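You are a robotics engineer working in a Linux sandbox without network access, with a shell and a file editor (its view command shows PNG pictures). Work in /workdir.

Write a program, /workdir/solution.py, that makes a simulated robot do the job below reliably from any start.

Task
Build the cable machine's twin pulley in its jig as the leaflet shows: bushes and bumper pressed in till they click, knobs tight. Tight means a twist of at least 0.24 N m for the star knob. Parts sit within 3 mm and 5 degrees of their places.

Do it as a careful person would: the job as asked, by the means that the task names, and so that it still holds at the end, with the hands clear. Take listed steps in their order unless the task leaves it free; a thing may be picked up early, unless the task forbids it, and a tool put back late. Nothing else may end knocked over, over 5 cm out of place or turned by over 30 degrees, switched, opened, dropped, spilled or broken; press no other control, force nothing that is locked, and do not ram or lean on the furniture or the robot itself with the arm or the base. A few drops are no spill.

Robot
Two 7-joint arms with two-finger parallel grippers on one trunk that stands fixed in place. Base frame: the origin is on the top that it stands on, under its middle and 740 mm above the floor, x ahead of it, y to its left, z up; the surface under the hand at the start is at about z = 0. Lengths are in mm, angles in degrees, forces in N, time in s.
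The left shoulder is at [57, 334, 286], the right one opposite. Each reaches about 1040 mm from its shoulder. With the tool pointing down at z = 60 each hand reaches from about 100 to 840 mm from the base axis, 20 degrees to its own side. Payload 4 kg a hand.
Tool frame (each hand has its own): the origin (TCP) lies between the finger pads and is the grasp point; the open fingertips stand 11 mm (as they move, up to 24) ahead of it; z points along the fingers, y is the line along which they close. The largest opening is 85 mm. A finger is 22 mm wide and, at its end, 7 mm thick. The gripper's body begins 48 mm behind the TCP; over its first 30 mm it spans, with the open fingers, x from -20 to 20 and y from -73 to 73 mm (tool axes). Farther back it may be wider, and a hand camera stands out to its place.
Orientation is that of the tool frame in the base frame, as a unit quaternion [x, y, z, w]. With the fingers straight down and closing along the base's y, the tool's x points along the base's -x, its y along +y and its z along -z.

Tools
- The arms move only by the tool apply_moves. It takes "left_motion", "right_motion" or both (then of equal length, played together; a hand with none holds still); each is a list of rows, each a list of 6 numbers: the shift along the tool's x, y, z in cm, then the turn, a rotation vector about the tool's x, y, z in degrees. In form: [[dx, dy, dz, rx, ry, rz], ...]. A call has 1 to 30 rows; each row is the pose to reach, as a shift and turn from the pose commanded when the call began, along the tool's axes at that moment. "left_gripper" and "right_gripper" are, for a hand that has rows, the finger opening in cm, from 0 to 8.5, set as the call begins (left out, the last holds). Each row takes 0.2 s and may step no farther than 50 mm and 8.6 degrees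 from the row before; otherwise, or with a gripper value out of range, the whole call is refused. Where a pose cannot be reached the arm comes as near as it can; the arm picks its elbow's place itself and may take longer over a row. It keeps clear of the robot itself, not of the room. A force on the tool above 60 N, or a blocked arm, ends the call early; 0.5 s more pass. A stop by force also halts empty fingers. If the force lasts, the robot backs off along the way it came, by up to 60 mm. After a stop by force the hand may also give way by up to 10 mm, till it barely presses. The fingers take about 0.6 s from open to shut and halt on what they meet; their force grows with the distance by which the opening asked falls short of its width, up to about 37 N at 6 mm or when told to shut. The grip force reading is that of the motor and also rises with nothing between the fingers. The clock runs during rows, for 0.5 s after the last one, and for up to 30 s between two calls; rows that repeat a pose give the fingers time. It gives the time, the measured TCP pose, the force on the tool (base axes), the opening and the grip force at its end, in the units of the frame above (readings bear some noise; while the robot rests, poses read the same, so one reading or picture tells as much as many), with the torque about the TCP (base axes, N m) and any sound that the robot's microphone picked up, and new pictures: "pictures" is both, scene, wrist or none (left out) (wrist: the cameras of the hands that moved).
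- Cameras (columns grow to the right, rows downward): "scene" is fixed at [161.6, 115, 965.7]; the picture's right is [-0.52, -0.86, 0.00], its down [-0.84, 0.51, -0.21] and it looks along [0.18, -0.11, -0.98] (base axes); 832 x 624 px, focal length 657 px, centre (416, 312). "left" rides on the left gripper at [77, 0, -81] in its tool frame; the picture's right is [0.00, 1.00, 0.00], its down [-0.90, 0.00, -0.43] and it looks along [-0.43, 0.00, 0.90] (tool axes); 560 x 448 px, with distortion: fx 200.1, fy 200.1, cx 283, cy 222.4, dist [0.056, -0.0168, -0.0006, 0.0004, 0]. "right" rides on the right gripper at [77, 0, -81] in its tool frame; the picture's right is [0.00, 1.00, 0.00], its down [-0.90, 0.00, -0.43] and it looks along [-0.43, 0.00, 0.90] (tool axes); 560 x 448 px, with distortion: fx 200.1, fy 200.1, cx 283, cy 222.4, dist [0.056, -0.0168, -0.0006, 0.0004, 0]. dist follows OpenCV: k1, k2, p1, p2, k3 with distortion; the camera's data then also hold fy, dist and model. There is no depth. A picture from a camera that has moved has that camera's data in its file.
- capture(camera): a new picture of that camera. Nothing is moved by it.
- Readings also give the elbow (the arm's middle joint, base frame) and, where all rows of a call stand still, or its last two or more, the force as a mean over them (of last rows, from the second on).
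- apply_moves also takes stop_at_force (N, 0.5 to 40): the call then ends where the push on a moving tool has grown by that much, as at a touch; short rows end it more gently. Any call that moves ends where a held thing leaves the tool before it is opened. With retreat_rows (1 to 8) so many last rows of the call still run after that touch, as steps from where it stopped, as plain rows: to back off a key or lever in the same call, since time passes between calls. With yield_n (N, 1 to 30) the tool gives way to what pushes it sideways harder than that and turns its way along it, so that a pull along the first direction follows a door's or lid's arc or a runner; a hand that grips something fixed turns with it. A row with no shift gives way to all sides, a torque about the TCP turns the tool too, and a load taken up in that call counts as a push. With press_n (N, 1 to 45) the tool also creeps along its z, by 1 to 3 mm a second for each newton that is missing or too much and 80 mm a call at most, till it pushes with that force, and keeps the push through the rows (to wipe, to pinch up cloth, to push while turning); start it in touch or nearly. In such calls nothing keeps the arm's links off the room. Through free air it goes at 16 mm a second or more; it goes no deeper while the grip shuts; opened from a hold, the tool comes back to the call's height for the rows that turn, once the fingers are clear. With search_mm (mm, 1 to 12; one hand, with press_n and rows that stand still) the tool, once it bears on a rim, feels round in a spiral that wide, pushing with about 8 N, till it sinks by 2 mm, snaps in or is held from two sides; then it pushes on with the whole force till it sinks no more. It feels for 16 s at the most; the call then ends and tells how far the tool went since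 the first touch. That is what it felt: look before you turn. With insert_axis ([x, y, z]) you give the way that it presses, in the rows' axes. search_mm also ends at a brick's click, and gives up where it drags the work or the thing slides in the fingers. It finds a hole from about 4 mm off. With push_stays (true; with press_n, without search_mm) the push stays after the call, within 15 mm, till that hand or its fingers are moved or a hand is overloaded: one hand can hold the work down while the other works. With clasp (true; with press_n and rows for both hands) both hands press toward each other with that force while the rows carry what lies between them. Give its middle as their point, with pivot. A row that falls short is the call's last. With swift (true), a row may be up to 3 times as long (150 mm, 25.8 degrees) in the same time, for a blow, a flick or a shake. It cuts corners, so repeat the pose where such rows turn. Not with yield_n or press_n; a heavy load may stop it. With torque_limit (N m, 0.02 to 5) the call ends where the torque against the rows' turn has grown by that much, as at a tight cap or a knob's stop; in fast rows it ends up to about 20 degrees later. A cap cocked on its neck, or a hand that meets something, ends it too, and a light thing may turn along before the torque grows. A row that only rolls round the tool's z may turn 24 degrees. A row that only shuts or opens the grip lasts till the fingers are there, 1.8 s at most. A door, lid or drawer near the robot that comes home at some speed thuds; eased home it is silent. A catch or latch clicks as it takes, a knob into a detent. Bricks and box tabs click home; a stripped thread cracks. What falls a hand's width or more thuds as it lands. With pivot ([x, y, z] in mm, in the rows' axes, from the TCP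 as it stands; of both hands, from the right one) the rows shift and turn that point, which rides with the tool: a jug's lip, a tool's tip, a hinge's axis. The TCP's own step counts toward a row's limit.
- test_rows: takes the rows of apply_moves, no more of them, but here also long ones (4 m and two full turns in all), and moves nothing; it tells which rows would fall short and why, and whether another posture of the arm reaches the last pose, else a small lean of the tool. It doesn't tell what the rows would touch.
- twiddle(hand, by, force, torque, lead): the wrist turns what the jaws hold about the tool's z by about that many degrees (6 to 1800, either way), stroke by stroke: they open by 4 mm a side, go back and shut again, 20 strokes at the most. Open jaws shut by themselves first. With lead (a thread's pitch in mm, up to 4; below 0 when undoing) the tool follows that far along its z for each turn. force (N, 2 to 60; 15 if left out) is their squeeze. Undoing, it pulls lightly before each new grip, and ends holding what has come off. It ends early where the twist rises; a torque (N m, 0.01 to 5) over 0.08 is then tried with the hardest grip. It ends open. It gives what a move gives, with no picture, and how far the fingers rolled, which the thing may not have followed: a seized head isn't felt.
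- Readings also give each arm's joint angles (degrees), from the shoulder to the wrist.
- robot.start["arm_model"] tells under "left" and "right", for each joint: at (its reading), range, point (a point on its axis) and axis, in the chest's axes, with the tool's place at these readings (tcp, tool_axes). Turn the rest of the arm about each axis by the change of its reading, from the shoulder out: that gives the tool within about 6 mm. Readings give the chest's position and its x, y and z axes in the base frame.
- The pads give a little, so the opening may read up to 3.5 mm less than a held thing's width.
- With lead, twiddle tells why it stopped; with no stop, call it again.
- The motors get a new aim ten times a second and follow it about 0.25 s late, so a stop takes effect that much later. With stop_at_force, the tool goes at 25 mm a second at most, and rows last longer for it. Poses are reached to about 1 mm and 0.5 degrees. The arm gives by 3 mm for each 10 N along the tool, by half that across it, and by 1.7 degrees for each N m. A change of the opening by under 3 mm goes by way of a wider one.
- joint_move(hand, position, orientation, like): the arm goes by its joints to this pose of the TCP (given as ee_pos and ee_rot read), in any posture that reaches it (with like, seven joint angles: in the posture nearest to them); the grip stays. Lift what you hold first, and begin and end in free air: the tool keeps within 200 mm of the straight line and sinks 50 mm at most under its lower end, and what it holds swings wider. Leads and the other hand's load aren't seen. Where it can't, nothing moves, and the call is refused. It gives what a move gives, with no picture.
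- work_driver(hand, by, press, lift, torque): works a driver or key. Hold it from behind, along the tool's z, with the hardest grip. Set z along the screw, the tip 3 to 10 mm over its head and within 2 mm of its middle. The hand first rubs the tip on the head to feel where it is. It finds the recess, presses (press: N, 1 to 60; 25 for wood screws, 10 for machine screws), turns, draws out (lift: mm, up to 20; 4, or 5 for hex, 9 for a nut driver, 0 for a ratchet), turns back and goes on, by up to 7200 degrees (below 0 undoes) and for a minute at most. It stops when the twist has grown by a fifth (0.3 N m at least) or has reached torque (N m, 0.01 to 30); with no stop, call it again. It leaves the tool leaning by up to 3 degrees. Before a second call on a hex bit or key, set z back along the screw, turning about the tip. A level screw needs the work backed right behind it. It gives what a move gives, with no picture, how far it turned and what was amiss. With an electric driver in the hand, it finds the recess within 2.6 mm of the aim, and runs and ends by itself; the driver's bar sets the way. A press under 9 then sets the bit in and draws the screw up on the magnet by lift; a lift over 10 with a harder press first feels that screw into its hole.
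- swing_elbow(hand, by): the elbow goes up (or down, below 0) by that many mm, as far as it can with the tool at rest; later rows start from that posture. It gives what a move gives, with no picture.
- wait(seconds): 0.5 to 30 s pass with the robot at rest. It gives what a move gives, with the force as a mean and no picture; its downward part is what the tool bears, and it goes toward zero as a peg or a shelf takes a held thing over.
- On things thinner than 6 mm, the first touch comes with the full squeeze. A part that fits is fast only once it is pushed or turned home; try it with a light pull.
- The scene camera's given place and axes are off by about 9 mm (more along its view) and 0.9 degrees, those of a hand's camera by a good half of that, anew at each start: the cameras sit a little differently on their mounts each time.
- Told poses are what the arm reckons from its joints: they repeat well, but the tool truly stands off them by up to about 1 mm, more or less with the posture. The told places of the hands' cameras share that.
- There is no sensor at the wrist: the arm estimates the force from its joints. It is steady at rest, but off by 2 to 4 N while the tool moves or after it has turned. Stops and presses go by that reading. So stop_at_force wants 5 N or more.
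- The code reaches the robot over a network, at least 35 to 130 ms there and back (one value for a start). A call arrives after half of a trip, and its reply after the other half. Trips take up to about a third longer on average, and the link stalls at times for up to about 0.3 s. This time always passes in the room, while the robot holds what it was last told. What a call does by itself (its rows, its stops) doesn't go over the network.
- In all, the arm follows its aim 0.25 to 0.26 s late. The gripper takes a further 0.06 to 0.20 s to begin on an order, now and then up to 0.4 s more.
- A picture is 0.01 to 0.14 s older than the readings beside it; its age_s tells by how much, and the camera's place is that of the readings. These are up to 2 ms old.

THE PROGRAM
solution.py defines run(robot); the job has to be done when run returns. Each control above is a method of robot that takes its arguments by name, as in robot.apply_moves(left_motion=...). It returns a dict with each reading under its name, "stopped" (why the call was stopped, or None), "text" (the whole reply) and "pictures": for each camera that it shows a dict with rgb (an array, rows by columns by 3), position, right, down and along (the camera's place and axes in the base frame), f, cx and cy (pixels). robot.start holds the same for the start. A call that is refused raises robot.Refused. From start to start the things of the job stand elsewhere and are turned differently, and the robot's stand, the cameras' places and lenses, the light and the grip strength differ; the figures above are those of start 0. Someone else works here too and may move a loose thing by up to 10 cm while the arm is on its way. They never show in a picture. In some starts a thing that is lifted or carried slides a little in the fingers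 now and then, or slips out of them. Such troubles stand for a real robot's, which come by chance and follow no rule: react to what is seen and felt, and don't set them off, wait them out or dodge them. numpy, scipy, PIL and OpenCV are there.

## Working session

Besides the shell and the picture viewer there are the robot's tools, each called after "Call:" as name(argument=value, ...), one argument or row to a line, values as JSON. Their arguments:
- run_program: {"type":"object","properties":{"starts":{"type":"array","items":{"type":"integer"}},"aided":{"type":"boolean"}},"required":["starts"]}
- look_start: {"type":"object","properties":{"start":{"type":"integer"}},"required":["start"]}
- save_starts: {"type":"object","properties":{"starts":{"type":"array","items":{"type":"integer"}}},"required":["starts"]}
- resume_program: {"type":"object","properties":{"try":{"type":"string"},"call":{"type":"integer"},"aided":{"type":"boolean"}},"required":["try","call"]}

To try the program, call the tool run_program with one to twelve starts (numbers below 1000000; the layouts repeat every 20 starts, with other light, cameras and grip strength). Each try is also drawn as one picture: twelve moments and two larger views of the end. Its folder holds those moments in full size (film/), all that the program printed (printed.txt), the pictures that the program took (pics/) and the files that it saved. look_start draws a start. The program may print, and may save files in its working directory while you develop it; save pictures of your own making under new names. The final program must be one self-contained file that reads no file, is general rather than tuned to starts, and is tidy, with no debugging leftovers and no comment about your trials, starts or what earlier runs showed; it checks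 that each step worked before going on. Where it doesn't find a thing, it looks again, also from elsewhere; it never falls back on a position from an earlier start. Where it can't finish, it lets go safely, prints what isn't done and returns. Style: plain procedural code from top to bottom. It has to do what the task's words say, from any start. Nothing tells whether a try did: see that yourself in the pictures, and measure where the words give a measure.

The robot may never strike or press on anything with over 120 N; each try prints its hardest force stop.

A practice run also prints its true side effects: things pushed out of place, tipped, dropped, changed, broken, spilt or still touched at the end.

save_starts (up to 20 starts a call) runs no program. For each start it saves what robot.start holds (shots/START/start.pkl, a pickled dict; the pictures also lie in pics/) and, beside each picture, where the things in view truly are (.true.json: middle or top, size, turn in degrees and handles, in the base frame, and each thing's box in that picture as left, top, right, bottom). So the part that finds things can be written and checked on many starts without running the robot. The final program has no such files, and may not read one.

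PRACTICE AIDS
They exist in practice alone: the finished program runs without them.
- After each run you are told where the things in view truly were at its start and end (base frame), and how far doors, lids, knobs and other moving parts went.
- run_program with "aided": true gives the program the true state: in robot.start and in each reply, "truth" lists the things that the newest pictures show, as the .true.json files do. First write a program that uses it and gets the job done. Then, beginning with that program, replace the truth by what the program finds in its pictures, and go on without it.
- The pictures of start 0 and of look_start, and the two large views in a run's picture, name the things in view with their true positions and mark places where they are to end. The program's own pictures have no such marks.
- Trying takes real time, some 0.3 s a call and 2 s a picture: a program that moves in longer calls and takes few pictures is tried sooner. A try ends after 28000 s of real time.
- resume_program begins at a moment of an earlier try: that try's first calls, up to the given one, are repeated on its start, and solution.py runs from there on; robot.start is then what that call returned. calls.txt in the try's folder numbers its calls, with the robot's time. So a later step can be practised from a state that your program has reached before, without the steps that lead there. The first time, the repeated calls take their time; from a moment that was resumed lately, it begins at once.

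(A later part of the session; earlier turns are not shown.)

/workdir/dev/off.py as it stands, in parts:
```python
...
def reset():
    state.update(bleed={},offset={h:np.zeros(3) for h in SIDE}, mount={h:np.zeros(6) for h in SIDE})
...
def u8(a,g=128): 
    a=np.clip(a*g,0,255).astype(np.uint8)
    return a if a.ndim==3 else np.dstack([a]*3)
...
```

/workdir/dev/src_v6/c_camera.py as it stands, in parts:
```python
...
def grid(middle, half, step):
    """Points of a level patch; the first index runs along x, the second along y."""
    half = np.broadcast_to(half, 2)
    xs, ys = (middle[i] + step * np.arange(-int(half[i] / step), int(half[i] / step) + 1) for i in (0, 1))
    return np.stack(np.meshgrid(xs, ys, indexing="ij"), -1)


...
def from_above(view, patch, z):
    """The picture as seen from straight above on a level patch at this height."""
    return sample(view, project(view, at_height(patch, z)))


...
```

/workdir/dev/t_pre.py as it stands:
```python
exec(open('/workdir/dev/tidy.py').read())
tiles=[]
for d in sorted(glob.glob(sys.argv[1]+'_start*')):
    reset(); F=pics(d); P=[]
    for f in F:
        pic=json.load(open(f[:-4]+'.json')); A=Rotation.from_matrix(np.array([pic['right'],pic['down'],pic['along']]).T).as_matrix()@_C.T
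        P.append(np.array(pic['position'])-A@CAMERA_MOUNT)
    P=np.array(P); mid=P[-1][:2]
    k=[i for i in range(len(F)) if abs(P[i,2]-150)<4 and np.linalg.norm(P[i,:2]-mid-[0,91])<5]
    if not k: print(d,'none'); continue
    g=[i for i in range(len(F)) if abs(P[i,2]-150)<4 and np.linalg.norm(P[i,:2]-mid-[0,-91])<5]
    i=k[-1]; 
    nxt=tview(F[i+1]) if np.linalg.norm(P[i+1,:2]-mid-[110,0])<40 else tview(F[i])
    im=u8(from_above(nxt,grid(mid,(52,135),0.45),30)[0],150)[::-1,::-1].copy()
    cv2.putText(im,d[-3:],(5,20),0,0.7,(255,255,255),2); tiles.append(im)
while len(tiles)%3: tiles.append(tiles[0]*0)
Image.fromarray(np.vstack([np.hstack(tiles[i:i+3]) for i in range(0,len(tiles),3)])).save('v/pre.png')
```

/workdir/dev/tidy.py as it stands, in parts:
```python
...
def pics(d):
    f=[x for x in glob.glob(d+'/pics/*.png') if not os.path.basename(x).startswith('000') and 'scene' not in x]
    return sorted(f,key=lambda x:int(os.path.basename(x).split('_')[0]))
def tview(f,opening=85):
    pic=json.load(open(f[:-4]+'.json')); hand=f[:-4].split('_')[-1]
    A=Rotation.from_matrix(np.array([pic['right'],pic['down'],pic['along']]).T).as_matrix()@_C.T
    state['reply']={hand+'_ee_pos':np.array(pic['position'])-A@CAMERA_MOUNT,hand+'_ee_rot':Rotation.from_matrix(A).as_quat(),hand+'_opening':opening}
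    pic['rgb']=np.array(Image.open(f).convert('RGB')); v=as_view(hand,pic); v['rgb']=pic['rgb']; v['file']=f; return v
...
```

View /workdir/v/pre.png

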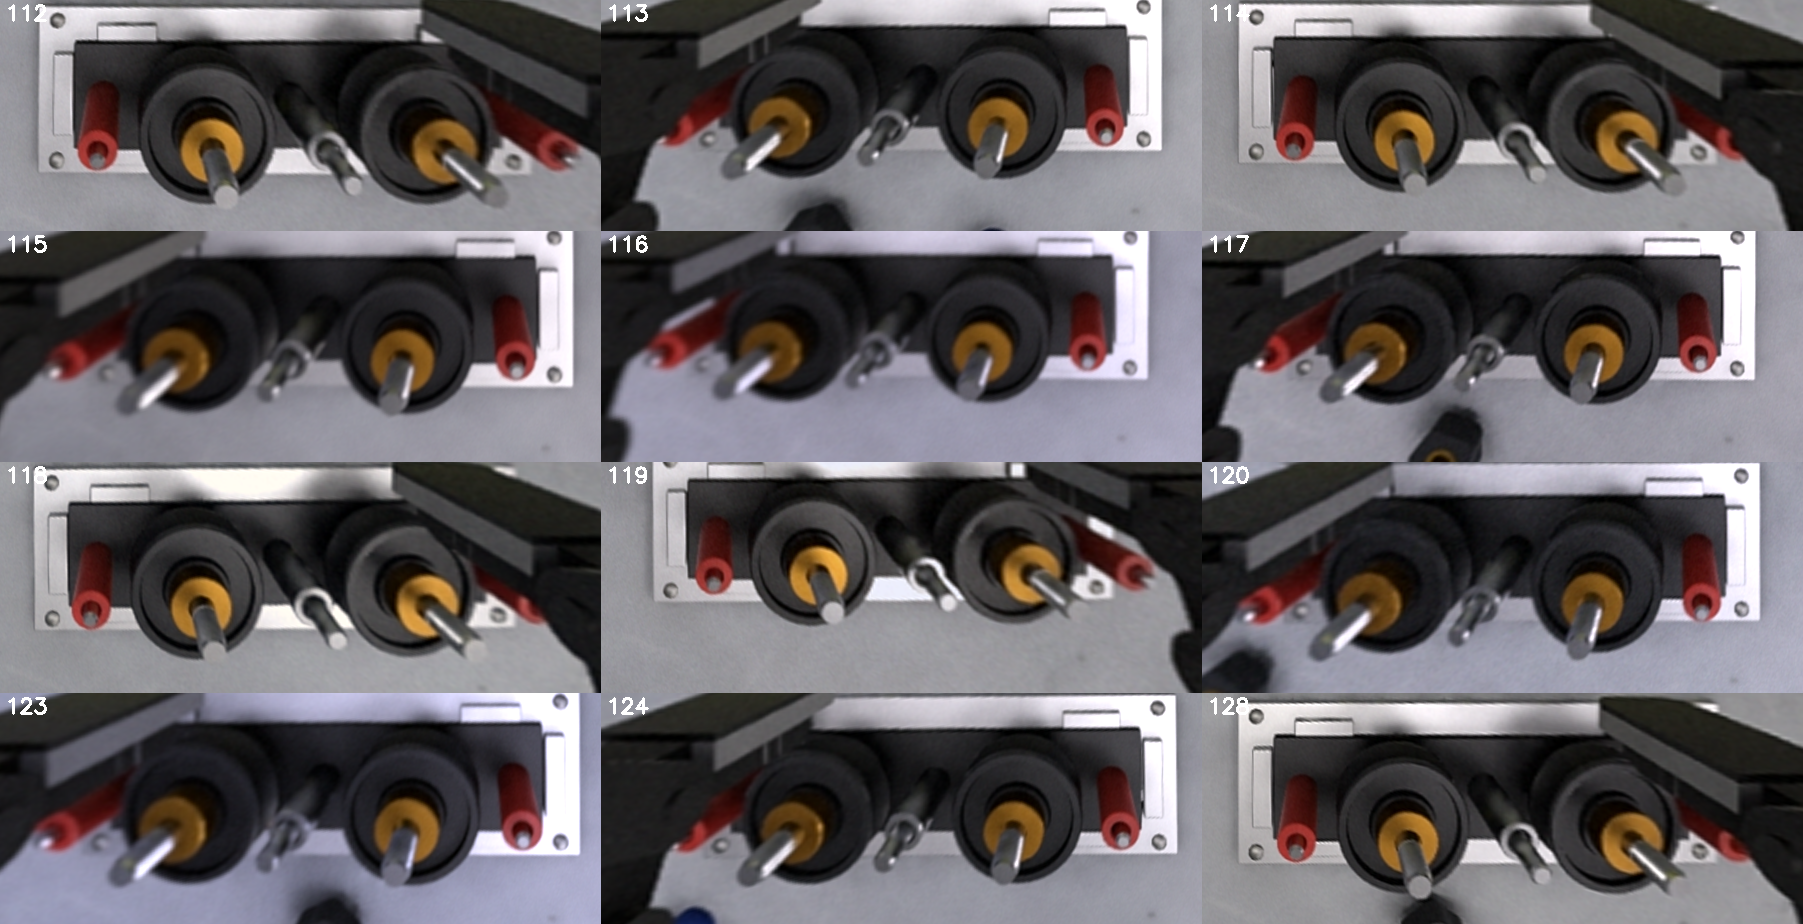

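Call:
run_program(
  starts=[121,122,125,126,127,129,130,131,143,149,155,158],
)

```text
start 121: the program ran to its end; ended at 1173 s after 637 calls; force stops 0; side effects: none; picture: runs/035_start121/film.png
truly, at the start (base frame, mm): short spacer middle [313.0, -152.0, 5.0], turned 169.0 degrees; pulley wheel middle [429.0, 185.0, 10.0], turned 156.0 degrees; cable guard middle [134.0, 200.0, 20.0], turned 122.0 degrees; short spacer middle [248.0, 11.0, 5.0], turned 56.0 degrees; pulley wheel middle [168.0, 14.0, 10.0], turned 29.0 degrees; cable guard middle [99.0, -23.0, 20.0], turned -133.0 degrees; long spacer middle [362.0, 192.0, 20.0], turned -121.0 degrees; cover plate middle [436.0, 10.0, 15.0], turned -90.0 degrees; brass bush middle [204.0, 229.0, 14.0], turned 176.0 degrees; star knob middle [185.0, 164.0, 9.0], turned -108.0 degrees; brass bush middle [220.0, -216.0, 14.0], turned 144.0 degrees; star knob middle [392.0, -184.0, 9.0], turned 66.0 degrees; rubber bumper middle [194.0, -126.0, 9.0], turned -80.0 degrees; locker eight key middle [414.0, 390.0, 6.0], turned -92.0 degrees; locker ten key middle [324.0, 390.0, 6.0], turned -85.0 degrees; locker six key middle [414.0, 454.0, 6.0], turned -100.0 degrees
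truly, at the end (base frame, mm): pulley wheel middle [326.0, 57.0, 30.0], turned 125.0 degrees; cable guard middle [326.0, 101.0, 29.0], turned 172.0 degrees; pulley wheel middle [325.0, -36.0, 30.0], turned 31.0 degrees; cover plate middle [326.0, 11.0, 51.0], turned -90.0 degrees; star knob middle [326.0, 56.0, 63.0], turned -118.0 degrees; star knob middle [326.0, -36.0, 63.0], turned 34.0 degrees; rubber bumper middle [326.0, 10.0, 64.0], turned -90.0 degrees; tap lever middle [273.0, -360.0, 9.0], turned -90.0 degrees; locker ten key middle [324.0, 390.0, 6.0], turned -85.0 degrees; worn valve middle [356.0, -420.0, 24.0], turned -90.0 degrees; tap bonnet middle [196.0, -360.0, 21.0], turned -90.0 degrees; pulley frame middle [326.0, 10.0, 38.0], turned -90.0 degrees; pulley leaflet middle [628.0, 67.0, 133.0], turned -90.0 degrees; locker thirteen key middle [234.0, 390.0, 6.0], turned -86.0 degrees; valve spring middle [276.0, -420.0, 11.0], turned -90.0 degrees; locker five key middle [324.0, 455.0, 6.0], turned -97.0 degrees
The short spacer has slipped out of the fingers.
The knob is tight at 0.43 N m.
The knob is tight at 0.38 N m.

start 122: the program ran to its end; ended at 1103 s after 560 calls; force stops 0; side effects: none; picture: runs/035_start122/film.png
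truly, at the start (base frame, mm): short spacer middle [311.0, 173.0, 5.0], turned 92.0 degrees; pulley wheel middle [182.0, 269.0, 10.0], turned -37.0 degrees; cable guard middle [336.0, -66.0, 20.0], turned -46.0 degrees; short spacer middle [332.0, 23.0, 5.0], turned -14.0 degrees; pulley wheel middle [226.0, -237.0, 10.0], turned 44.0 degrees; cable guard middle [180.0, -160.0, 20.0], turned 67.0 degrees; long spacer middle [368.0, -245.0, 20.0], turned 55.0 degrees; cover plate middle [386.0, -40.0, 15.0], turned -90.0 degrees; brass bush middle [258.0, 156.0, 14.0], turned -150.0 degrees; star knob middle [159.0, 144.0, 9.0], turned -52.0 degrees; brass bush middle [144.0, -280.0, 14.0], turned 162.0 degrees; star knob middle [136.0, -80.0, 9.0], turned -124.0 degrees; rubber bumper middle [398.0, -187.0, 9.0], turned -34.0 degrees; pulley leaflet middle [561.0, -62.0, 133.0], turned -92.0 degrees; locker eight key middle [364.0, 340.0, 6.0], turned -92.0 degrees; pulley frame middle [276.0, -40.0, 38.0], turned -90.0 degrees
truly, at the end (base frame, mm): pulley wheel middle [276.0, 7.0, 30.0], turned -24.0 degrees; pulley wheel middle [276.0, -85.0, 30.0], turned 25.0 degrees; cover plate middle [276.0, -40.0, 51.0], turned -90.0 degrees; star knob middle [276.0, 7.0, 63.0], turned -59.0 degrees; star knob middle [276.0, -85.0, 63.0], turned -169.0 degrees; rubber bumper middle [276.0, -39.0, 64.0], turned -37.0 degrees; pulley leaflet middle [561.0, -62.0, 133.0], turned -92.0 degrees; locker eight key middle [364.0, 340.0, 6.0], turned -92.0 degrees; locker ten key middle [274.0, 340.0, 6.0], turned -85.0 degrees; locker six key middle [364.0, 405.0, 6.0], turned -100.0 degrees; pulley frame middle [276.0, -39.0, 38.0], turned -90.0 degrees; locker five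 key middle [274.0, 405.0, 6.0], turned -97.0 degrees; locker thirteen key middle [184.0, 340.0, 6.0], turned -86.0 degrees; tap lever middle [223.0, -410.0, 9.0], turned -90.0 degrees; worn valve middle [306.0, -470.0, 24.0], turned -90.0 degrees; locker one key middle [184.0, 406.0, 6.0], turned -79.0 degrees
The knob is tight at 0.37 N m.
The knob is tight at 0.35 N m.

start 125: the program ran to its end; ended at 1051 s after 563 calls; force stops 0; side effects: none; picture: runs/035_start125/film.png
truly, at the start (base frame, mm): short spacer middle [232.0, 31.0, 5.0], turned 113.0 degrees; pulley wheel middle [332.0, 204.0, 10.0], turned -77.0 degrees; cable guard middle [68.0, 217.0, 20.0], turned 89.0 degrees; short spacer middle [161.0, -18.0, 5.0], turned 127.0 degrees; pulley wheel middle [287.0, -269.0, 10.0], turned 128.0 degrees; cable guard middle [393.0, 106.0, 20.0], turned -168.0 degrees; long spacer middle [450.0, 136.0, 20.0], turned -174.0 degrees; cover plate middle [436.0, -40.0, 15.0], turned -90.0 degrees; brass bush middle [170.0, 89.0, 14.0], turned -102.0 degrees; star knob middle [428.0, 247.0, 9.0], turned 154.0 degrees; brass bush middle [208.0, -324.0, 14.0], turned 170.0 degrees; star knob middle [234.0, 89.0, 9.0], turned -20.0 degrees; rubber bumper middle [392.0, -237.0, 9.0], turned -168.0 degrees; pulley leaflet middle [623.0, 11.0, 133.0], turned -90.0 degrees; locker eight key middle [414.0, 340.0, 6.0], turned -92.0 degrees; locker ten key middle [324.0, 340.0, 6.0], turned -85.0 degrees
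truly, at the end (base frame, mm): pulley wheel middle [326.0, 6.0, 30.0], turned -81.0 degrees; cable guard middle [326.0, 51.0, 29.0], turned -157.0 degrees; pulley wheel middle [326.0, -86.0, 30.0], turned 123.0 degrees; cable guard middle [325.0, -131.0, 29.0], turned -169.0 degrees; long spacer middle [326.0, -40.0, 29.0], turned -175.0 degrees; cover plate middle [326.0, -40.0, 51.0], turned -91.0 degrees; star knob middle [326.0, 6.0, 63.0], turned 109.0 degrees; star knob middle [326.0, -86.0, 63.0], turned -61.0 degrees; rubber bumper middle [326.0, -40.0, 64.0], turned -165.0 degrees; locker ten key middle [324.0, 340.0, 6.0], turned -85.0 degrees; locker eight key middle [414.0, 340.0, 6.0], turned -92.0 degrees; locker thirteen key middle [234.0, 340.0, 6.0], turned -86.0 degrees; pulley frame middle [326.0, -40.0, 38.0], turned -90.0 degrees; locker five key middle [324.0, 405.0, 6.0], turned -97.0 degrees; locker six key middle [414.0, 405.0, 6.0], turned -100.0 degrees; tap lever middle [273.0, -410.0, 9.0], turned -90.0 degrees
The knob is tight at 0.47 N m.
The knob is tight at 0.45 N m.

start 126: the program ran to its end; ended at 1035 s after 539 calls; force stops 0; side effects: none; picture: runs/035_start126/film.png
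truly, at the start (base frame, mm): short spacer middle [128.0, 129.0, 5.0], turned 47.0 degrees; pulley wheel middle [455.0, 86.0, 10.0], turned -122.0 degrees; cable guard middle [325.0, -118.0, 20.0], turned 132.0 degrees; short spacer middle [239.0, 13.0, 5.0], turned -151.0 degrees; pulley wheel middle [242.0, -382.0, 10.0], turned -137.0 degrees; cable guard middle [385.0, -340.0, 20.0], turned -92.0 degrees; long spacer middle [520.0, 55.0, 20.0], turned -59.0 degrees; cover plate middle [486.0, -140.0, 15.0], turned -90.0 degrees; brass bush middle [358.0, 59.0, 14.0], turned 51.0 degrees; star knob middle [302.0, 124.0, 9.0], turned -129.0 degrees; brass bush middle [320.0, -337.0, 14.0], turned -175.0 degrees; star knob middle [497.0, -315.0, 9.0], turned -51.0 degrees; rubber bumper middle [273.0, -113.0, 9.0], turned 37.0 degrees; pulley leaflet middle [669.0, -116.0, 133.0], turned -94.0 degrees; locker ten key middle [374.0, 240.0, 6.0], turned -85.0 degrees; locker eight key middle [464.0, 240.0, 6.0], turned -92.0 degrees
truly, at the end (base frame, mm): pulley wheel middle [376.0, -94.0, 30.0], turned -118.0 degrees; cable guard middle [376.0, -49.0, 29.0], turned -175.0 degrees; pulley wheel middle [375.0, -186.0, 30.0], turned -170.0 degrees; long spacer middle [376.0, -140.0, 29.0], turned -54.0 degrees; cover plate middle [376.0, -140.0, 51.0], turned -90.0 degrees; star knob middle [376.0, -94.0, 63.0], turned -173.0 degrees; star knob middle [376.0, -186.0, 63.0], turned -86.0 degrees; rubber bumper middle [376.0, -140.0, 64.0], turned 33.0 degrees; locker ten key middle [374.0, 240.0, 6.0], turned -85.0 degrees; pulley frame middle [376.0, -140.0, 38.0], turned -90.0 degrees; locker thirteen key middle [284.0, 240.0, 6.0], turned -86.0 degrees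; locker eight key middle [464.0, 240.0, 6.0], turned -92.0 degrees; pulley leaflet middle [669.0, -116.0, 133.0], turned -94.0 degrees
The knob is tight at 0.36 N m.
The knob is tight at 0.31 N m.

start 127: the program ran to its end; ended at 1176 s after 679 calls; force stops 0; side effects: none; picture: runs/035_start127/film.png
truly, at the start (base frame, mm): short spacer middle [249.0, 161.0, 5.0], turned 140.0 degrees; pulley wheel middle [425.0, 131.0, 10.0], turned 130.0 degrees; cable guard middle [89.0, -10.0, 20.0], turned -56.0 degrees; short spacer middle [433.0, -126.0, 5.0], turned 99.0 degrees; pulley wheel middle [146.0, -417.0, 10.0], turned 118.0 degrees; cable guard middle [406.0, -341.0, 20.0], turned 118.0 degrees; long spacer middle [426.0, -181.0, 20.0], turned 101.0 degrees; cover plate middle [486.0, -140.0, 15.0], turned -90.0 degrees; brass bush middle [331.0, 88.0, 14.0], turned 87.0 degrees; star knob middle [463.0, 44.0, 9.0], turned -56.0 degrees; brass bush middle [252.0, -322.0, 14.0], turned -88.0 degrees; star knob middle [427.0, -417.0, 9.0], turned 44.0 degrees; rubber bumper middle [305.0, -308.0, 9.0], turned 83.0 degrees; pulley frame middle [376.0, -140.0, 38.0], turned -90.0 degrees; locker ten key middle [374.0, 240.0, 6.0], turned -85.0 degrees; locker thirteen key middle [284.0, 240.0, 6.0], turned -86.0 degrees
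truly, at the end (base frame, mm): pulley wheel middle [376.0, -186.0, 30.0], turned 131.0 degrees; cable guard middle [376.0, -49.0, 29.0], turned -63.0 degrees; pulley wheel middle [376.0, -94.0, 30.0], turned 29.0 degrees; cable guard middle [376.0, -231.0, 29.0], turned 115.0 degrees; long spacer middle [376.0, -140.0, 29.0], turned -166.0 degrees; cover plate middle [376.0, -140.0, 51.0], turned -91.0 degrees; star knob middle [376.0, -94.0, 63.0], turned -101.0 degrees; star knob middle [376.0, -186.0, 63.0], turned 12.0 degrees; rubber bumper middle [376.0, -140.0, 64.0], turned 80.0 degrees; pulley frame middle [376.0, -140.0, 38.0], turned -90.0 degrees; locker eight key middle [464.0, 240.0, 6.0], turned -92.0 degrees; pulley leaflet middle [660.0, -124.0, 133.0], turned -95.0 degrees
The knob is tight at 0.33 N m.
The knob is tight at 0.43 N m.

start 129: the program ran to its end; ended at 1596 s after 869 calls; force stops 0; side effects: none; picture: runs/035_start129/film.png
truly, at the start (base frame, mm): short spacer middle [398.0, 14.0, 5.0], turned 117.0 degrees; pulley wheel middle [323.0, 119.0, 10.0], turned 130.0 degrees; cable guard middle [191.0, -57.0, 20.0], turned -15.0 degrees; pulley wheel middle [383.0, -283.0, 10.0], turned -61.0 degrees; cable guard middle [198.0, -362.0, 20.0], turned 61.0 degrees; long spacer middle [335.0, 50.0, 20.0], turned 100.0 degrees; cover plate middle [386.0, -90.0, 15.0], turned -90.0 degrees; brass bush middle [61.0, 75.0, 14.0], turned -170.0 degrees; star knob middle [408.0, 84.0, 9.0], turned -117.0 degrees; brass bush middle [224.0, -252.0, 14.0], turned 171.0 degrees; star knob middle [109.0, -153.0, 9.0], turned -130.0 degrees; rubber bumper middle [250.0, -340.0, 9.0], turned 123.0 degrees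; pulley leaflet middle [555.0, -66.0, 133.0], turned -91.0 degrees; locker eight key middle [364.0, 290.0, 6.0], turned -92.0 degrees; locker ten key middle [274.0, 290.0, 6.0], turned -85.0 degrees; locker six key middle [364.0, 355.0, 6.0], turned -100.0 degrees
truly, at the end (base frame, mm): pulley wheel middle [277.0, -44.0, 30.0], turned 130.0 degrees; pulley wheel middle [276.0, -136.0, 30.0], turned -90.0 degrees; cable guard middle [277.0, 1.0, 29.0], turned 70.0 degrees; cover plate middle [276.0, -90.0, 51.0], turned -90.0 degrees; star knob middle [276.0, -44.0, 63.0], turned -163.0 degrees; star knob middle [276.0, -136.0, 63.0], turned 129.0 degrees; rubber bumper middle [276.0, -90.0, 64.0], turned 120.0 degrees; locker ten key middle [274.0, 290.0, 6.0], turned -85.0 degrees; pulley leaflet middle [555.0, -66.0, 133.0], turned -91.0 degrees; locker six key middle [364.0, 355.0, 6.0], turned -100.0 degrees; pulley frame middle [276.0, -90.0, 38.0], turned -90.0 degrees; locker five key middle [274.0, 355.0, 6.0], turned -97.0 degrees; tap lever middle [223.0, -460.0, 9.0], turned -90.0 degrees
The cover has slipped out of the fingers.
The cover has slipped out of the fingers.
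The short spacer has slipped out of the fingers.
The long spacer has slipped out of the fingers.
The knob is tight at 0.35 N m.
The knob is tight at 0.35 N m.

start 130: the program ran to its end; ended at 1139 s after 620 calls; force stops 0; side effects: none; picture: runs/035_start130/film.png
truly, at the start (base frame, mm): short spacer middle [414.0, 129.0, 5.0], turned -173.0 degrees; pulley wheel middle [490.0, 174.0, 10.0], turned -59.0 degrees; cable guard middle [246.0, -20.0, 20.0], turned -73.0 degrees; short spacer middle [444.0, -271.0, 5.0], turned -40.0 degrees; pulley wheel middle [214.0, -330.0, 10.0], turned -21.0 degrees; cable guard middle [358.0, 114.0, 20.0], turned -174.0 degrees; long spacer middle [398.0, -242.0, 20.0], turned 147.0 degrees; cover plate middle [486.0, -40.0, 15.0], turned -90.0 degrees; brass bush middle [242.0, 264.0, 14.0], turned 45.0 degrees; star knob middle [377.0, 246.0, 9.0], turned 67.0 degrees; brass bush middle [393.0, -347.0, 14.0], turned -137.0 degrees; star knob middle [310.0, 121.0, 9.0], turned -157.0 degrees; rubber bumper middle [279.0, -125.0, 9.0], turned 138.0 degrees; pulley leaflet middle [677.0, -51.0, 133.0], turned -92.0 degrees; pulley frame middle [376.0, -40.0, 38.0], turned -90.0 degrees; tap lever middle [323.0, -410.0, 9.0], turned -90.0 degrees
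truly, at the end (base frame, mm): pulley wheel middle [376.0, -86.0, 30.0], turned -12.0 degrees; cable guard middle [375.0, -131.0, 29.0], turned -72.0 degrees; pulley wheel middle [377.0, 6.0, 30.0], turned -20.0 degrees; cover plate middle [376.0, -41.0, 51.0], turned -91.0 degrees; star knob middle [376.0, 6.0, 63.0], turned 26.0 degrees; star knob middle [376.0, -86.0, 63.0], turned 160.0 degrees; rubber bumper middle [376.0, -40.0, 64.0], turned 135.0 degrees; locker ten key middle [374.0, 340.0, 6.0], turned -85.0 degrees; locker thirteen key middle [284.0, 340.0, 6.0], turned -86.0 degrees; pulley frame middle [376.0, -40.0, 38.0], turned -90.0 degrees; locker eight key middle [464.0, 340.0, 6.0], turned -92.0 degrees; tap lever middle [323.0, -410.0, 9.0], turned -90.0 degrees; locker five key middle [374.0, 405.0, 6.0], turned -97.0 degrees; locker one key middle [284.0, 406.0, 6.0], turned -79.0 degrees; tap bonnet middle [246.0, -410.0, 21.0], turned -90.0 degrees; locker six key middle [464.0, 405.0, 6.0], turned -100.0 degrees
The knob is tight at 0.48 N m.
The knob is tight at 0.31 N m.

start 131: the program ran to its end; ended at 1201 s after 669 calls; force stops 0; side effects: none; picture: runs/035_start131/film.png
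truly, at the start (base frame, mm): short spacer middle [544.0, 79.0, 5.0], turned -20.0 degrees; pulley wheel middle [153.0, 238.0, 10.0], turned 23.0 degrees; cable guard middle [254.0, 29.0, 20.0], turned -166.0 degrees; short spacer middle [317.0, -255.0, 5.0], turned 44.0 degrees; pulley wheel middle [157.0, -10.0, 10.0], turned 19.0 degrees; cable guard middle [455.0, -214.0, 20.0], turned -40.0 degrees; long spacer middle [333.0, -153.0, 20.0], turned -114.0 degrees; cover plate middle [486.0, 60.0, 15.0], turned -90.0 degrees; brass bush middle [511.0, 297.0, 14.0], turned -72.0 degrees; star knob middle [270.0, 247.0, 9.0], turned -80.0 degrees; brass bush middle [270.0, -195.0, 14.0], turned 53.0 degrees; star knob middle [276.0, -71.0, 9.0], turned -123.0 degrees; rubber bumper middle [292.0, 73.0, 9.0], turned 136.0 degrees; pulley frame middle [376.0, 60.0, 38.0], turned -90.0 degrees; pulley leaflet middle [681.0, 44.0, 133.0], turned -90.0 degrees; tap lever middle [323.0, -310.0, 9.0], turned -90.0 degrees
truly, at the end (base frame, mm): pulley wheel middle [376.0, 106.0, 30.0], turned 50.0 degrees; cable guard middle [375.0, -31.0, 29.0], turned -169.0 degrees; pulley wheel middle [376.0, 14.0, 30.0], turned 53.0 degrees; cable guard middle [376.0, 151.0, 29.0], turned -47.0 degrees; cover plate middle [376.0, 60.0, 51.0], turned -90.0 degrees; star knob middle [376.0, 106.0, 63.0], turned -132.0 degrees; star knob middle [376.0, 14.0, 63.0], turned -159.0 degrees; rubber bumper middle [376.0, 60.0, 64.0], turned 88.0 degrees; tap lever middle [323.0, -310.0, 9.0], turned -90.0 degrees; tap bonnet middle [246.0, -310.0, 21.0], turned -90.0 degrees; worn valve middle [406.0, -370.0, 24.0], turned -90.0 degrees; pulley frame middle [376.0, 60.0, 38.0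], turned -90.0 degrees; valve spring middle [326.0, -370.0, 11.0], turned -90.0 degrees; new valve middle [246.0, -370.0, 24.0], turned -90.0 degrees; tap leaflet middle [565.0, -460.0, 133.0], turned -90.0 degrees; locker eight key middle [464.0, 440.0, 6.0], turned -92.0 degrees
The knob is tight at 0.37 N m.
The knob is tight at 0.31 N m.

start 143: the program ran to its end; ended at 1242 s after 651 calls; force stops 0; side effects: none; picture: runs/035_start143/film.png
truly, at the start (base frame, mm): short spacer middle [236.0, -56.0, 5.0], turned -31.0 degrees; pulley wheel middle [149.0, 254.0, 10.0], turned -78.0 degrees; cable guard middle [349.0, 284.0, 20.0], turned -84.0 degrees; pulley wheel middle [401.0, -135.0, 10.0], turned -146.0 degrees; cable guard middle [537.0, -106.0, 20.0], turned 40.0 degrees; long spacer middle [200.0, 113.0, 20.0], turned -68.0 degrees; cover plate middle [486.0, 60.0, 15.0], turned -90.0 degrees; brass bush middle [254.0, 203.0, 14.0], turned 2.0 degrees; star knob middle [460.0, 230.0, 9.0], turned -173.0 degrees; brass bush middle [263.0, -121.0, 14.0], turned -153.0 degrees; star knob middle [296.0, 61.0, 9.0], turned -81.0 degrees; rubber bumper middle [425.0, -235.0, 9.0], turned 132.0 degrees; pulley leaflet middle [640.0, 159.0, 133.0], turned -91.0 degrees; pulley frame middle [376.0, 60.0, 38.0], turned -90.0 degrees; tap lever middle [323.0, -310.0, 9.0], turned -90.0 degrees; worn valve middle [406.0, -370.0, 24.0], turned -90.0 degrees
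truly, at the end (base frame, mm): pulley wheel middle [377.0, 106.0, 30.0], turned -7.0 degrees; cable guard middle [377.0, 151.0, 29.0], turned -81.0 degrees; pulley wheel middle [376.0, 14.0, 30.0], turned -143.0 degrees; cover plate middle [376.0, 59.0, 51.0], turned -90.0 degrees; star knob middle [376.0, 106.0, 63.0], turned 128.0 degrees; star knob middle [376.0, 14.0, 63.0], turned 178.0 degrees; rubber bumper middle [376.0, 60.0, 64.0], turned 128.0 degrees; tap lever middle [323.0, -310.0, 9.0], turned -90.0 degrees; tap bonnet middle [246.0, -310.0, 21.0], turned -90.0 degrees; worn valve middle [406.0, -370.0, 24.0], turned -90.0 degrees; valve spring middle [326.0, -370.0, 11.0], turned -90.0 degrees; pulley frame middle [376.0, 60.0, 38.0], turned -90.0 degrees; pulley leaflet middle [640.0, 159.0, 133.0], turned -91.0 degrees; new valve middle [246.0, -370.0, 24.0], turned -90.0 degrees; tap leaflet middle [565.0, -460.0, 133.0], turned -90.0 degrees; locker ten key middle [374.0, 440.0, 6.0], turned -85.0 degrees
The wheel has slipped out of the fingers.
The bush has slipped out of the fingers.
The knob is tight at 0.31 N m.
The knob is tight at 0.34 N m.

start 149: the program ran to its end; ended at 1283 s after 690 calls; force stops 0; side effects: none; picture: runs/035_start149/film.png
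truly, at the start (base frame, mm): short spacer middle [398.0, 14.0, 5.0], turned 117.0 degrees; pulley wheel middle [323.0, 119.0, 10.0], turned 130.0 degrees; cable guard middle [191.0, -57.0, 20.0], turned -15.0 degrees; short spacer middle [103.0, -38.0, 5.0], turned -111.0 degrees; pulley wheel middle [383.0, -283.0, 10.0], turned -61.0 degrees; cable guard middle [198.0, -362.0, 20.0], turned 61.0 degrees; long spacer middle [335.0, 50.0, 20.0], turned 100.0 degrees; cover plate middle [386.0, -90.0, 15.0], turned -90.0 degrees; brass bush middle [61.0, 75.0, 14.0], turned -170.0 degrees; star knob middle [408.0, 84.0, 9.0], turned -117.0 degrees; brass bush middle [224.0, -252.0, 14.0], turned 171.0 degrees; star knob middle [109.0, -153.0, 9.0], turned -130.0 degrees; rubber bumper middle [250.0, -340.0, 9.0], turned 123.0 degrees; pulley leaflet middle [555.0, -66.0, 133.0], turned -91.0 degrees; tap leaflet middle [465.0, -610.0, 133.0], turned -90.0 degrees; locker eight key middle [364.0, 290.0, 6.0], turned -92.0 degrees
truly, at the end (base frame, mm): pulley wheel middle [276.0, -43.0, 30.0], turned 134.0 degrees; pulley wheel middle [276.0, -136.0, 30.0], turned -58.0 degrees; cable guard middle [277.0, 1.0, 29.0], turned 62.0 degrees; cover plate middle [276.0, -90.0, 51.0], turned -90.0 degrees; star knob middle [276.0, -44.0, 63.0], turned -159.0 degrees; star knob middle [276.0, -136.0, 63.0], turned 130.0 degrees; rubber bumper middle [276.0, -90.0, 64.0], turned 121.0 degrees; pulley leaflet middle [555.0, -66.0, 133.0], turned -91.0 degrees; locker ten key middle [274.0, 290.0, 6.0], turned -85.0 degrees; locker six key middle [364.0, 355.0, 6.0], turned -100.0 degrees; pulley frame middle [276.0, -90.0, 38.0], turned -90.0 degrees; locker five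 key middle [274.0, 355.0, 6.0], turned -97.0 degrees; tap lever middle [223.0, -460.0, 9.0], turned -90.0 degrees
The knob is tight at 0.40 N m.
The knob is tight at 0.38 N m.

start 155: the program ran to its end; ended at 1236 s after 771 calls; force stops 0; side effects: none; picture: runs/035_start155/film.png
truly, at the start (base frame, mm): short spacer middle [332.0, 167.0, 5.0], turned -5.0 degrees; pulley wheel middle [200.0, 241.0, 10.0], turned 149.0 degrees; cable guard middle [396.0, 250.0, 20.0], turned 17.0 degrees; short spacer middle [177.0, -5.0, 5.0], turned 51.0 degrees; pulley wheel middle [201.0, -262.0, 10.0], turned -52.0 degrees; cable guard middle [132.0, -254.0, 20.0], turned -52.0 degrees; long spacer middle [62.0, 73.0, 20.0], turned -129.0 degrees; cover plate middle [386.0, -40.0, 15.0], turned -90.0 degrees; brass bush middle [273.0, 161.0, 14.0], turned -176.0 degrees; star knob middle [150.0, 140.0, 9.0], turned -144.0 degrees; brass bush middle [128.0, 20.0, 14.0], turned -120.0 degrees; star knob middle [312.0, -273.0, 9.0], turned -76.0 degrees; rubber bumper middle [317.0, -402.0, 9.0], turned -48.0 degrees; pulley leaflet middle [531.0, -96.0, 133.0], turned -89.0 degrees; locker eight key middle [364.0, 340.0, 6.0], turned -92.0 degrees; locker ten key middle [274.0, 340.0, 6.0], turned -85.0 degrees
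truly, at the end (base frame, mm): pulley wheel middle [277.0, 7.0, 30.0], turned 173.0 degrees; pulley wheel middle [276.0, -85.0, 30.0], turned -92.0 degrees; cover plate middle [276.0, -40.0, 51.0], turned -90.0 degrees; star knob middle [276.0, 7.0, 63.0], turned -143.0 degrees; star knob middle [276.0, -85.0, 63.0], turned -129.0 degrees; rubber bumper middle [276.0, -39.0, 64.0], turned -45.0 degrees; pulley leaflet middle [531.0, -96.0, 133.0], turned -89.0 degrees; locker eight key middle [364.0, 340.0, 6.0], turned -92.0 degrees; locker ten key middle [274.0, 340.0, 6.0], turned -85.0 degrees; locker six key middle [364.0, 405.0, 6.0], turned -100.0 degrees; pulley frame middle [276.0, -39.0, 38.0], turned -90.0 degrees; locker five key middle [274.0, 405.0, 6.0], turned -97.0 degrees; locker thirteen key middle [184.0, 340.0, 6.0], turned -86.0 degrees; tap lever middle [223.0, -410.0, 9.0], turned -90.0 degrees; worn valve middle [306.0, -470.0, 24.0], turned -90.0 degrees; locker one key middle [184.0, 406.0, 6.0], turned -79.0 degrees
The knob is tight at 0.43 N m.
The knob is tight at 0.31 N m.

start 158: the program ran to its end; ended at 1215 s after 654 calls; force stops 0; side effects: none; picture: runs/035_start158/film.png
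truly, at the start (base frame, mm): short spacer middle [271.0, 206.0, 5.0], turned 109.0 degrees; pulley wheel middle [242.0, 282.0, 10.0], turned 45.0 degrees; cable guard middle [184.0, 106.0, 20.0], turned 51.0 degrees; short spacer middle [128.0, -63.0, 5.0], turned 109.0 degrees; pulley wheel middle [183.0, -165.0, 10.0], turned 165.0 degrees; cable guard middle [355.0, -155.0, 20.0], turned -162.0 degrees; long spacer middle [182.0, -37.0, 20.0], turned 124.0 degrees; cover plate middle [386.0, 10.0, 15.0], turned -90.0 degrees; brass bush middle [341.0, 162.0, 14.0], turned -143.0 degrees; star knob middle [11.0, -87.0, 9.0], turned -144.0 degrees; star knob middle [149.0, 15.0, 9.0], turned -159.0 degrees; rubber bumper middle [312.0, -225.0, 9.0], turned 103.0 degrees; pulley leaflet middle [553.0, 64.0, 133.0], turned -89.0 degrees; pulley frame middle [276.0, 10.0, 38.0], turned -90.0 degrees; tap leaflet middle [465.0, -510.0, 133.0], turned -90.0 degrees; worn valve middle [306.0, -420.0, 24.0], turned -90.0 degrees
truly, at the end (base frame, mm): pulley wheel middle [276.0, 56.0, 30.0], turned 47.0 degrees; pulley wheel middle [276.0, -36.0, 30.0], turned 132.0 degrees; cable guard middle [275.0, -81.0, 29.0], turned -163.0 degrees; cover plate middle [276.0, 10.0, 51.0], turned -91.0 degrees; star knob middle [276.0, 56.0, 63.0], turned 149.0 degrees; star knob middle [276.0, -36.0, 63.0], turned 164.0 degrees; rubber bumper middle [276.0, 10.0, 64.0], turned 101.0 degrees; pulley leaflet middle [553.0, 64.0, 133.0], turned -89.0 degrees; locker eight key middle [364.0, 390.0, 6.0], turned -92.0 degrees; tap lever middle [223.0, -360.0, 9.0], turned -90.0 degrees; locker ten key middle [274.0, 390.0, 6.0], turned -85.0 degrees; worn valve middle [306.0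, -420.0, 24.0], turned -90.0 degrees; tap leaflet middle [465.0, -510.0, 133.0], turned -90.0 degrees; pulley frame middle [276.0, 10.0, 38.0], turned -90.0 degrees; valve spring middle [226.0, -420.0, 11.0], turned -90.0 degrees; locker six key middle [364.0, 455.0, 6.0], turned -100.0 degrees
The knob is tight at 0.42 N m.
The knob is tight at 0.37 N m.
```

```bash
cd /workdir; python3 dev/t_pre.py runs/035; md5sum solution.py runs/034_start112/solution.py runs/035_start158/solution.py; echo "debug/file leftovers:"; grep -nE 'truth|\blog\(|pickle|[^_]open\(|runs/|start [0-9]' solution.py; echo "prints:"; grep -n 'print(' solution.py; echo "slips / tries with slips / stops:"; cat runs/03[45]_*/printed.txt | grep -c slipped; grep -l slipped runs/03[45]_*/printed.txt | wc -l; cat runs/03[45]_*/printed.txt | grep -cE 'Stopped|Not fitted'; echo "twists:"; cat runs/03[45]_*/printed.txt | grep -oE '[0-9]\.[0-9]+' | sort -n | sed -n '1p;$p;$='
```

```text
runs/035_start130 none
8e6bbe371fd22e71560ce50df0ca0666  solution.py
8e6bbe371fd22e71560ce50df0ca0666  runs/034_start112/solution.py
8e6bbe371fd22e71560ce50df0ca0666  runs/035_start158/solution.py
debug/file leftovers:
prints:
1132:        print(f"The {held['kind']} has slipped out of the fingers.")
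1492:            print(f"The knob is tight at {twist:.2f} N m.")
1607:            print(f"Stopped: {trouble}.")
1609:        print(f"Not fitted: {', '.join(wanted())}.")
slips / tries with slips / stops:
11
6
0
twists:
0.30
0.48
48
```

View /workdir/v/pre.png

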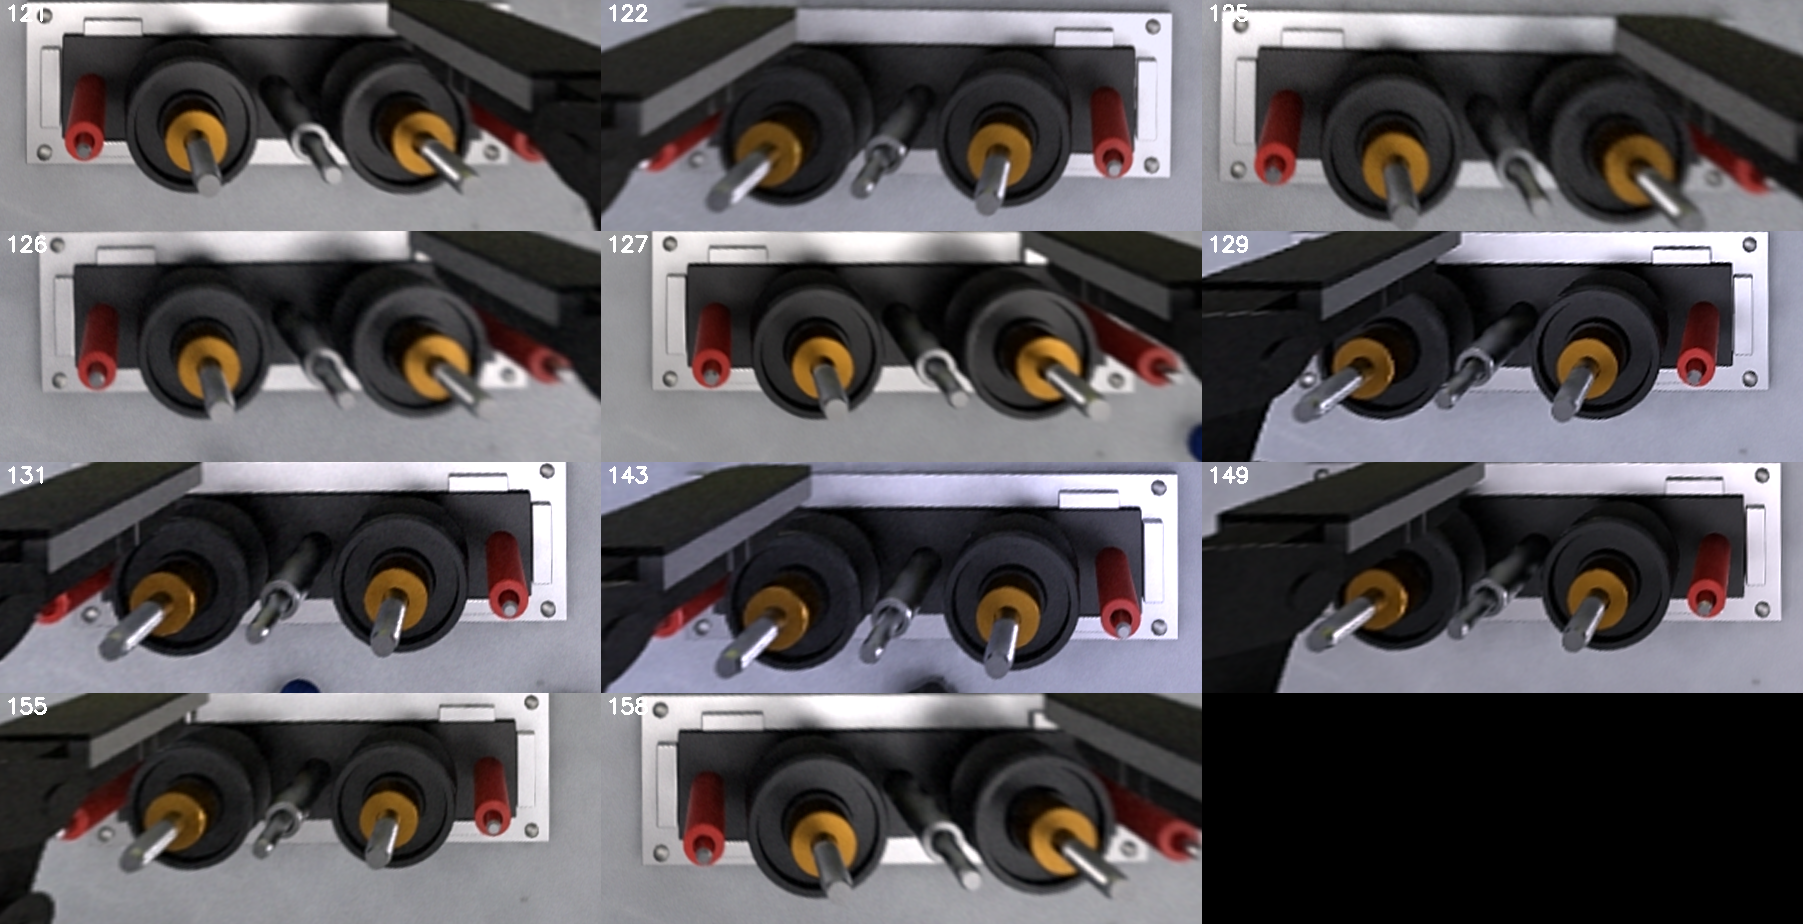

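```bash
cd /workdir; cat > dev/t_130.py <<'E'
exec(open('/workdir/dev/tidy.py').read())
reset(); F=pics('runs/035_start130'); V=[tview(f) for f in F[16:]]
P=np.array([v['tool_place'] for v in V])
k=[i for i in range(len(V)) if np.linalg.norm(P[i]-[486,-40,130])<12][0]
for i in range(k-6,k+1): print(os.path.basename(V[i]['file']),P[i].round(1))
Image.fromarray(np.hstack([u8(from_above(V[i],grid((376,-40),(60,145),0.4),30)[0],150)[::-1,::-1] for i in (k-1,k)])).save('v/pre130.png')
E
python3 dev/t_130.py
```

```text
311_right.png [ 376.9 -130.6  150.1]
315_right.png [358.4 114.3 114. ]
322_right.png [357.9 112.6  45.2]
326_right.png [375.6  51.2 136.6]
333_right.png [376.7  51.   98.5]
339_right.png [379.3  41.5 149.6]
343_right.png [486.5 -41.4 129.6]
```

View /workdir/v/pre130.png

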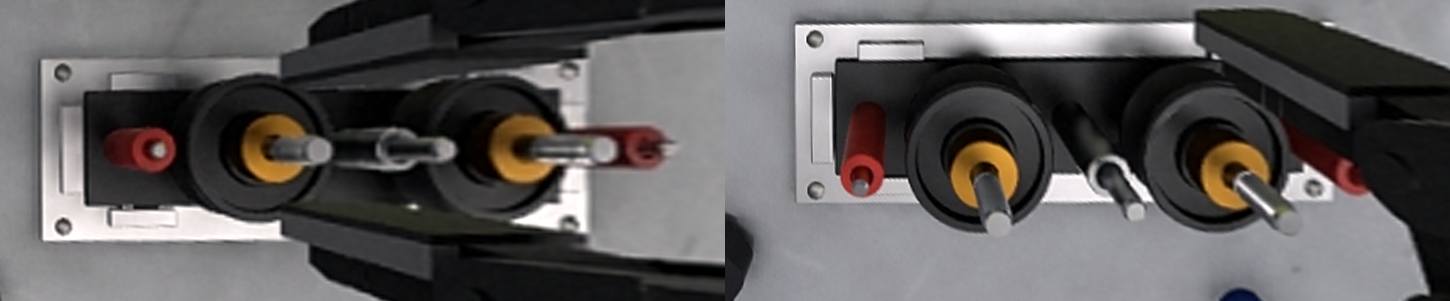

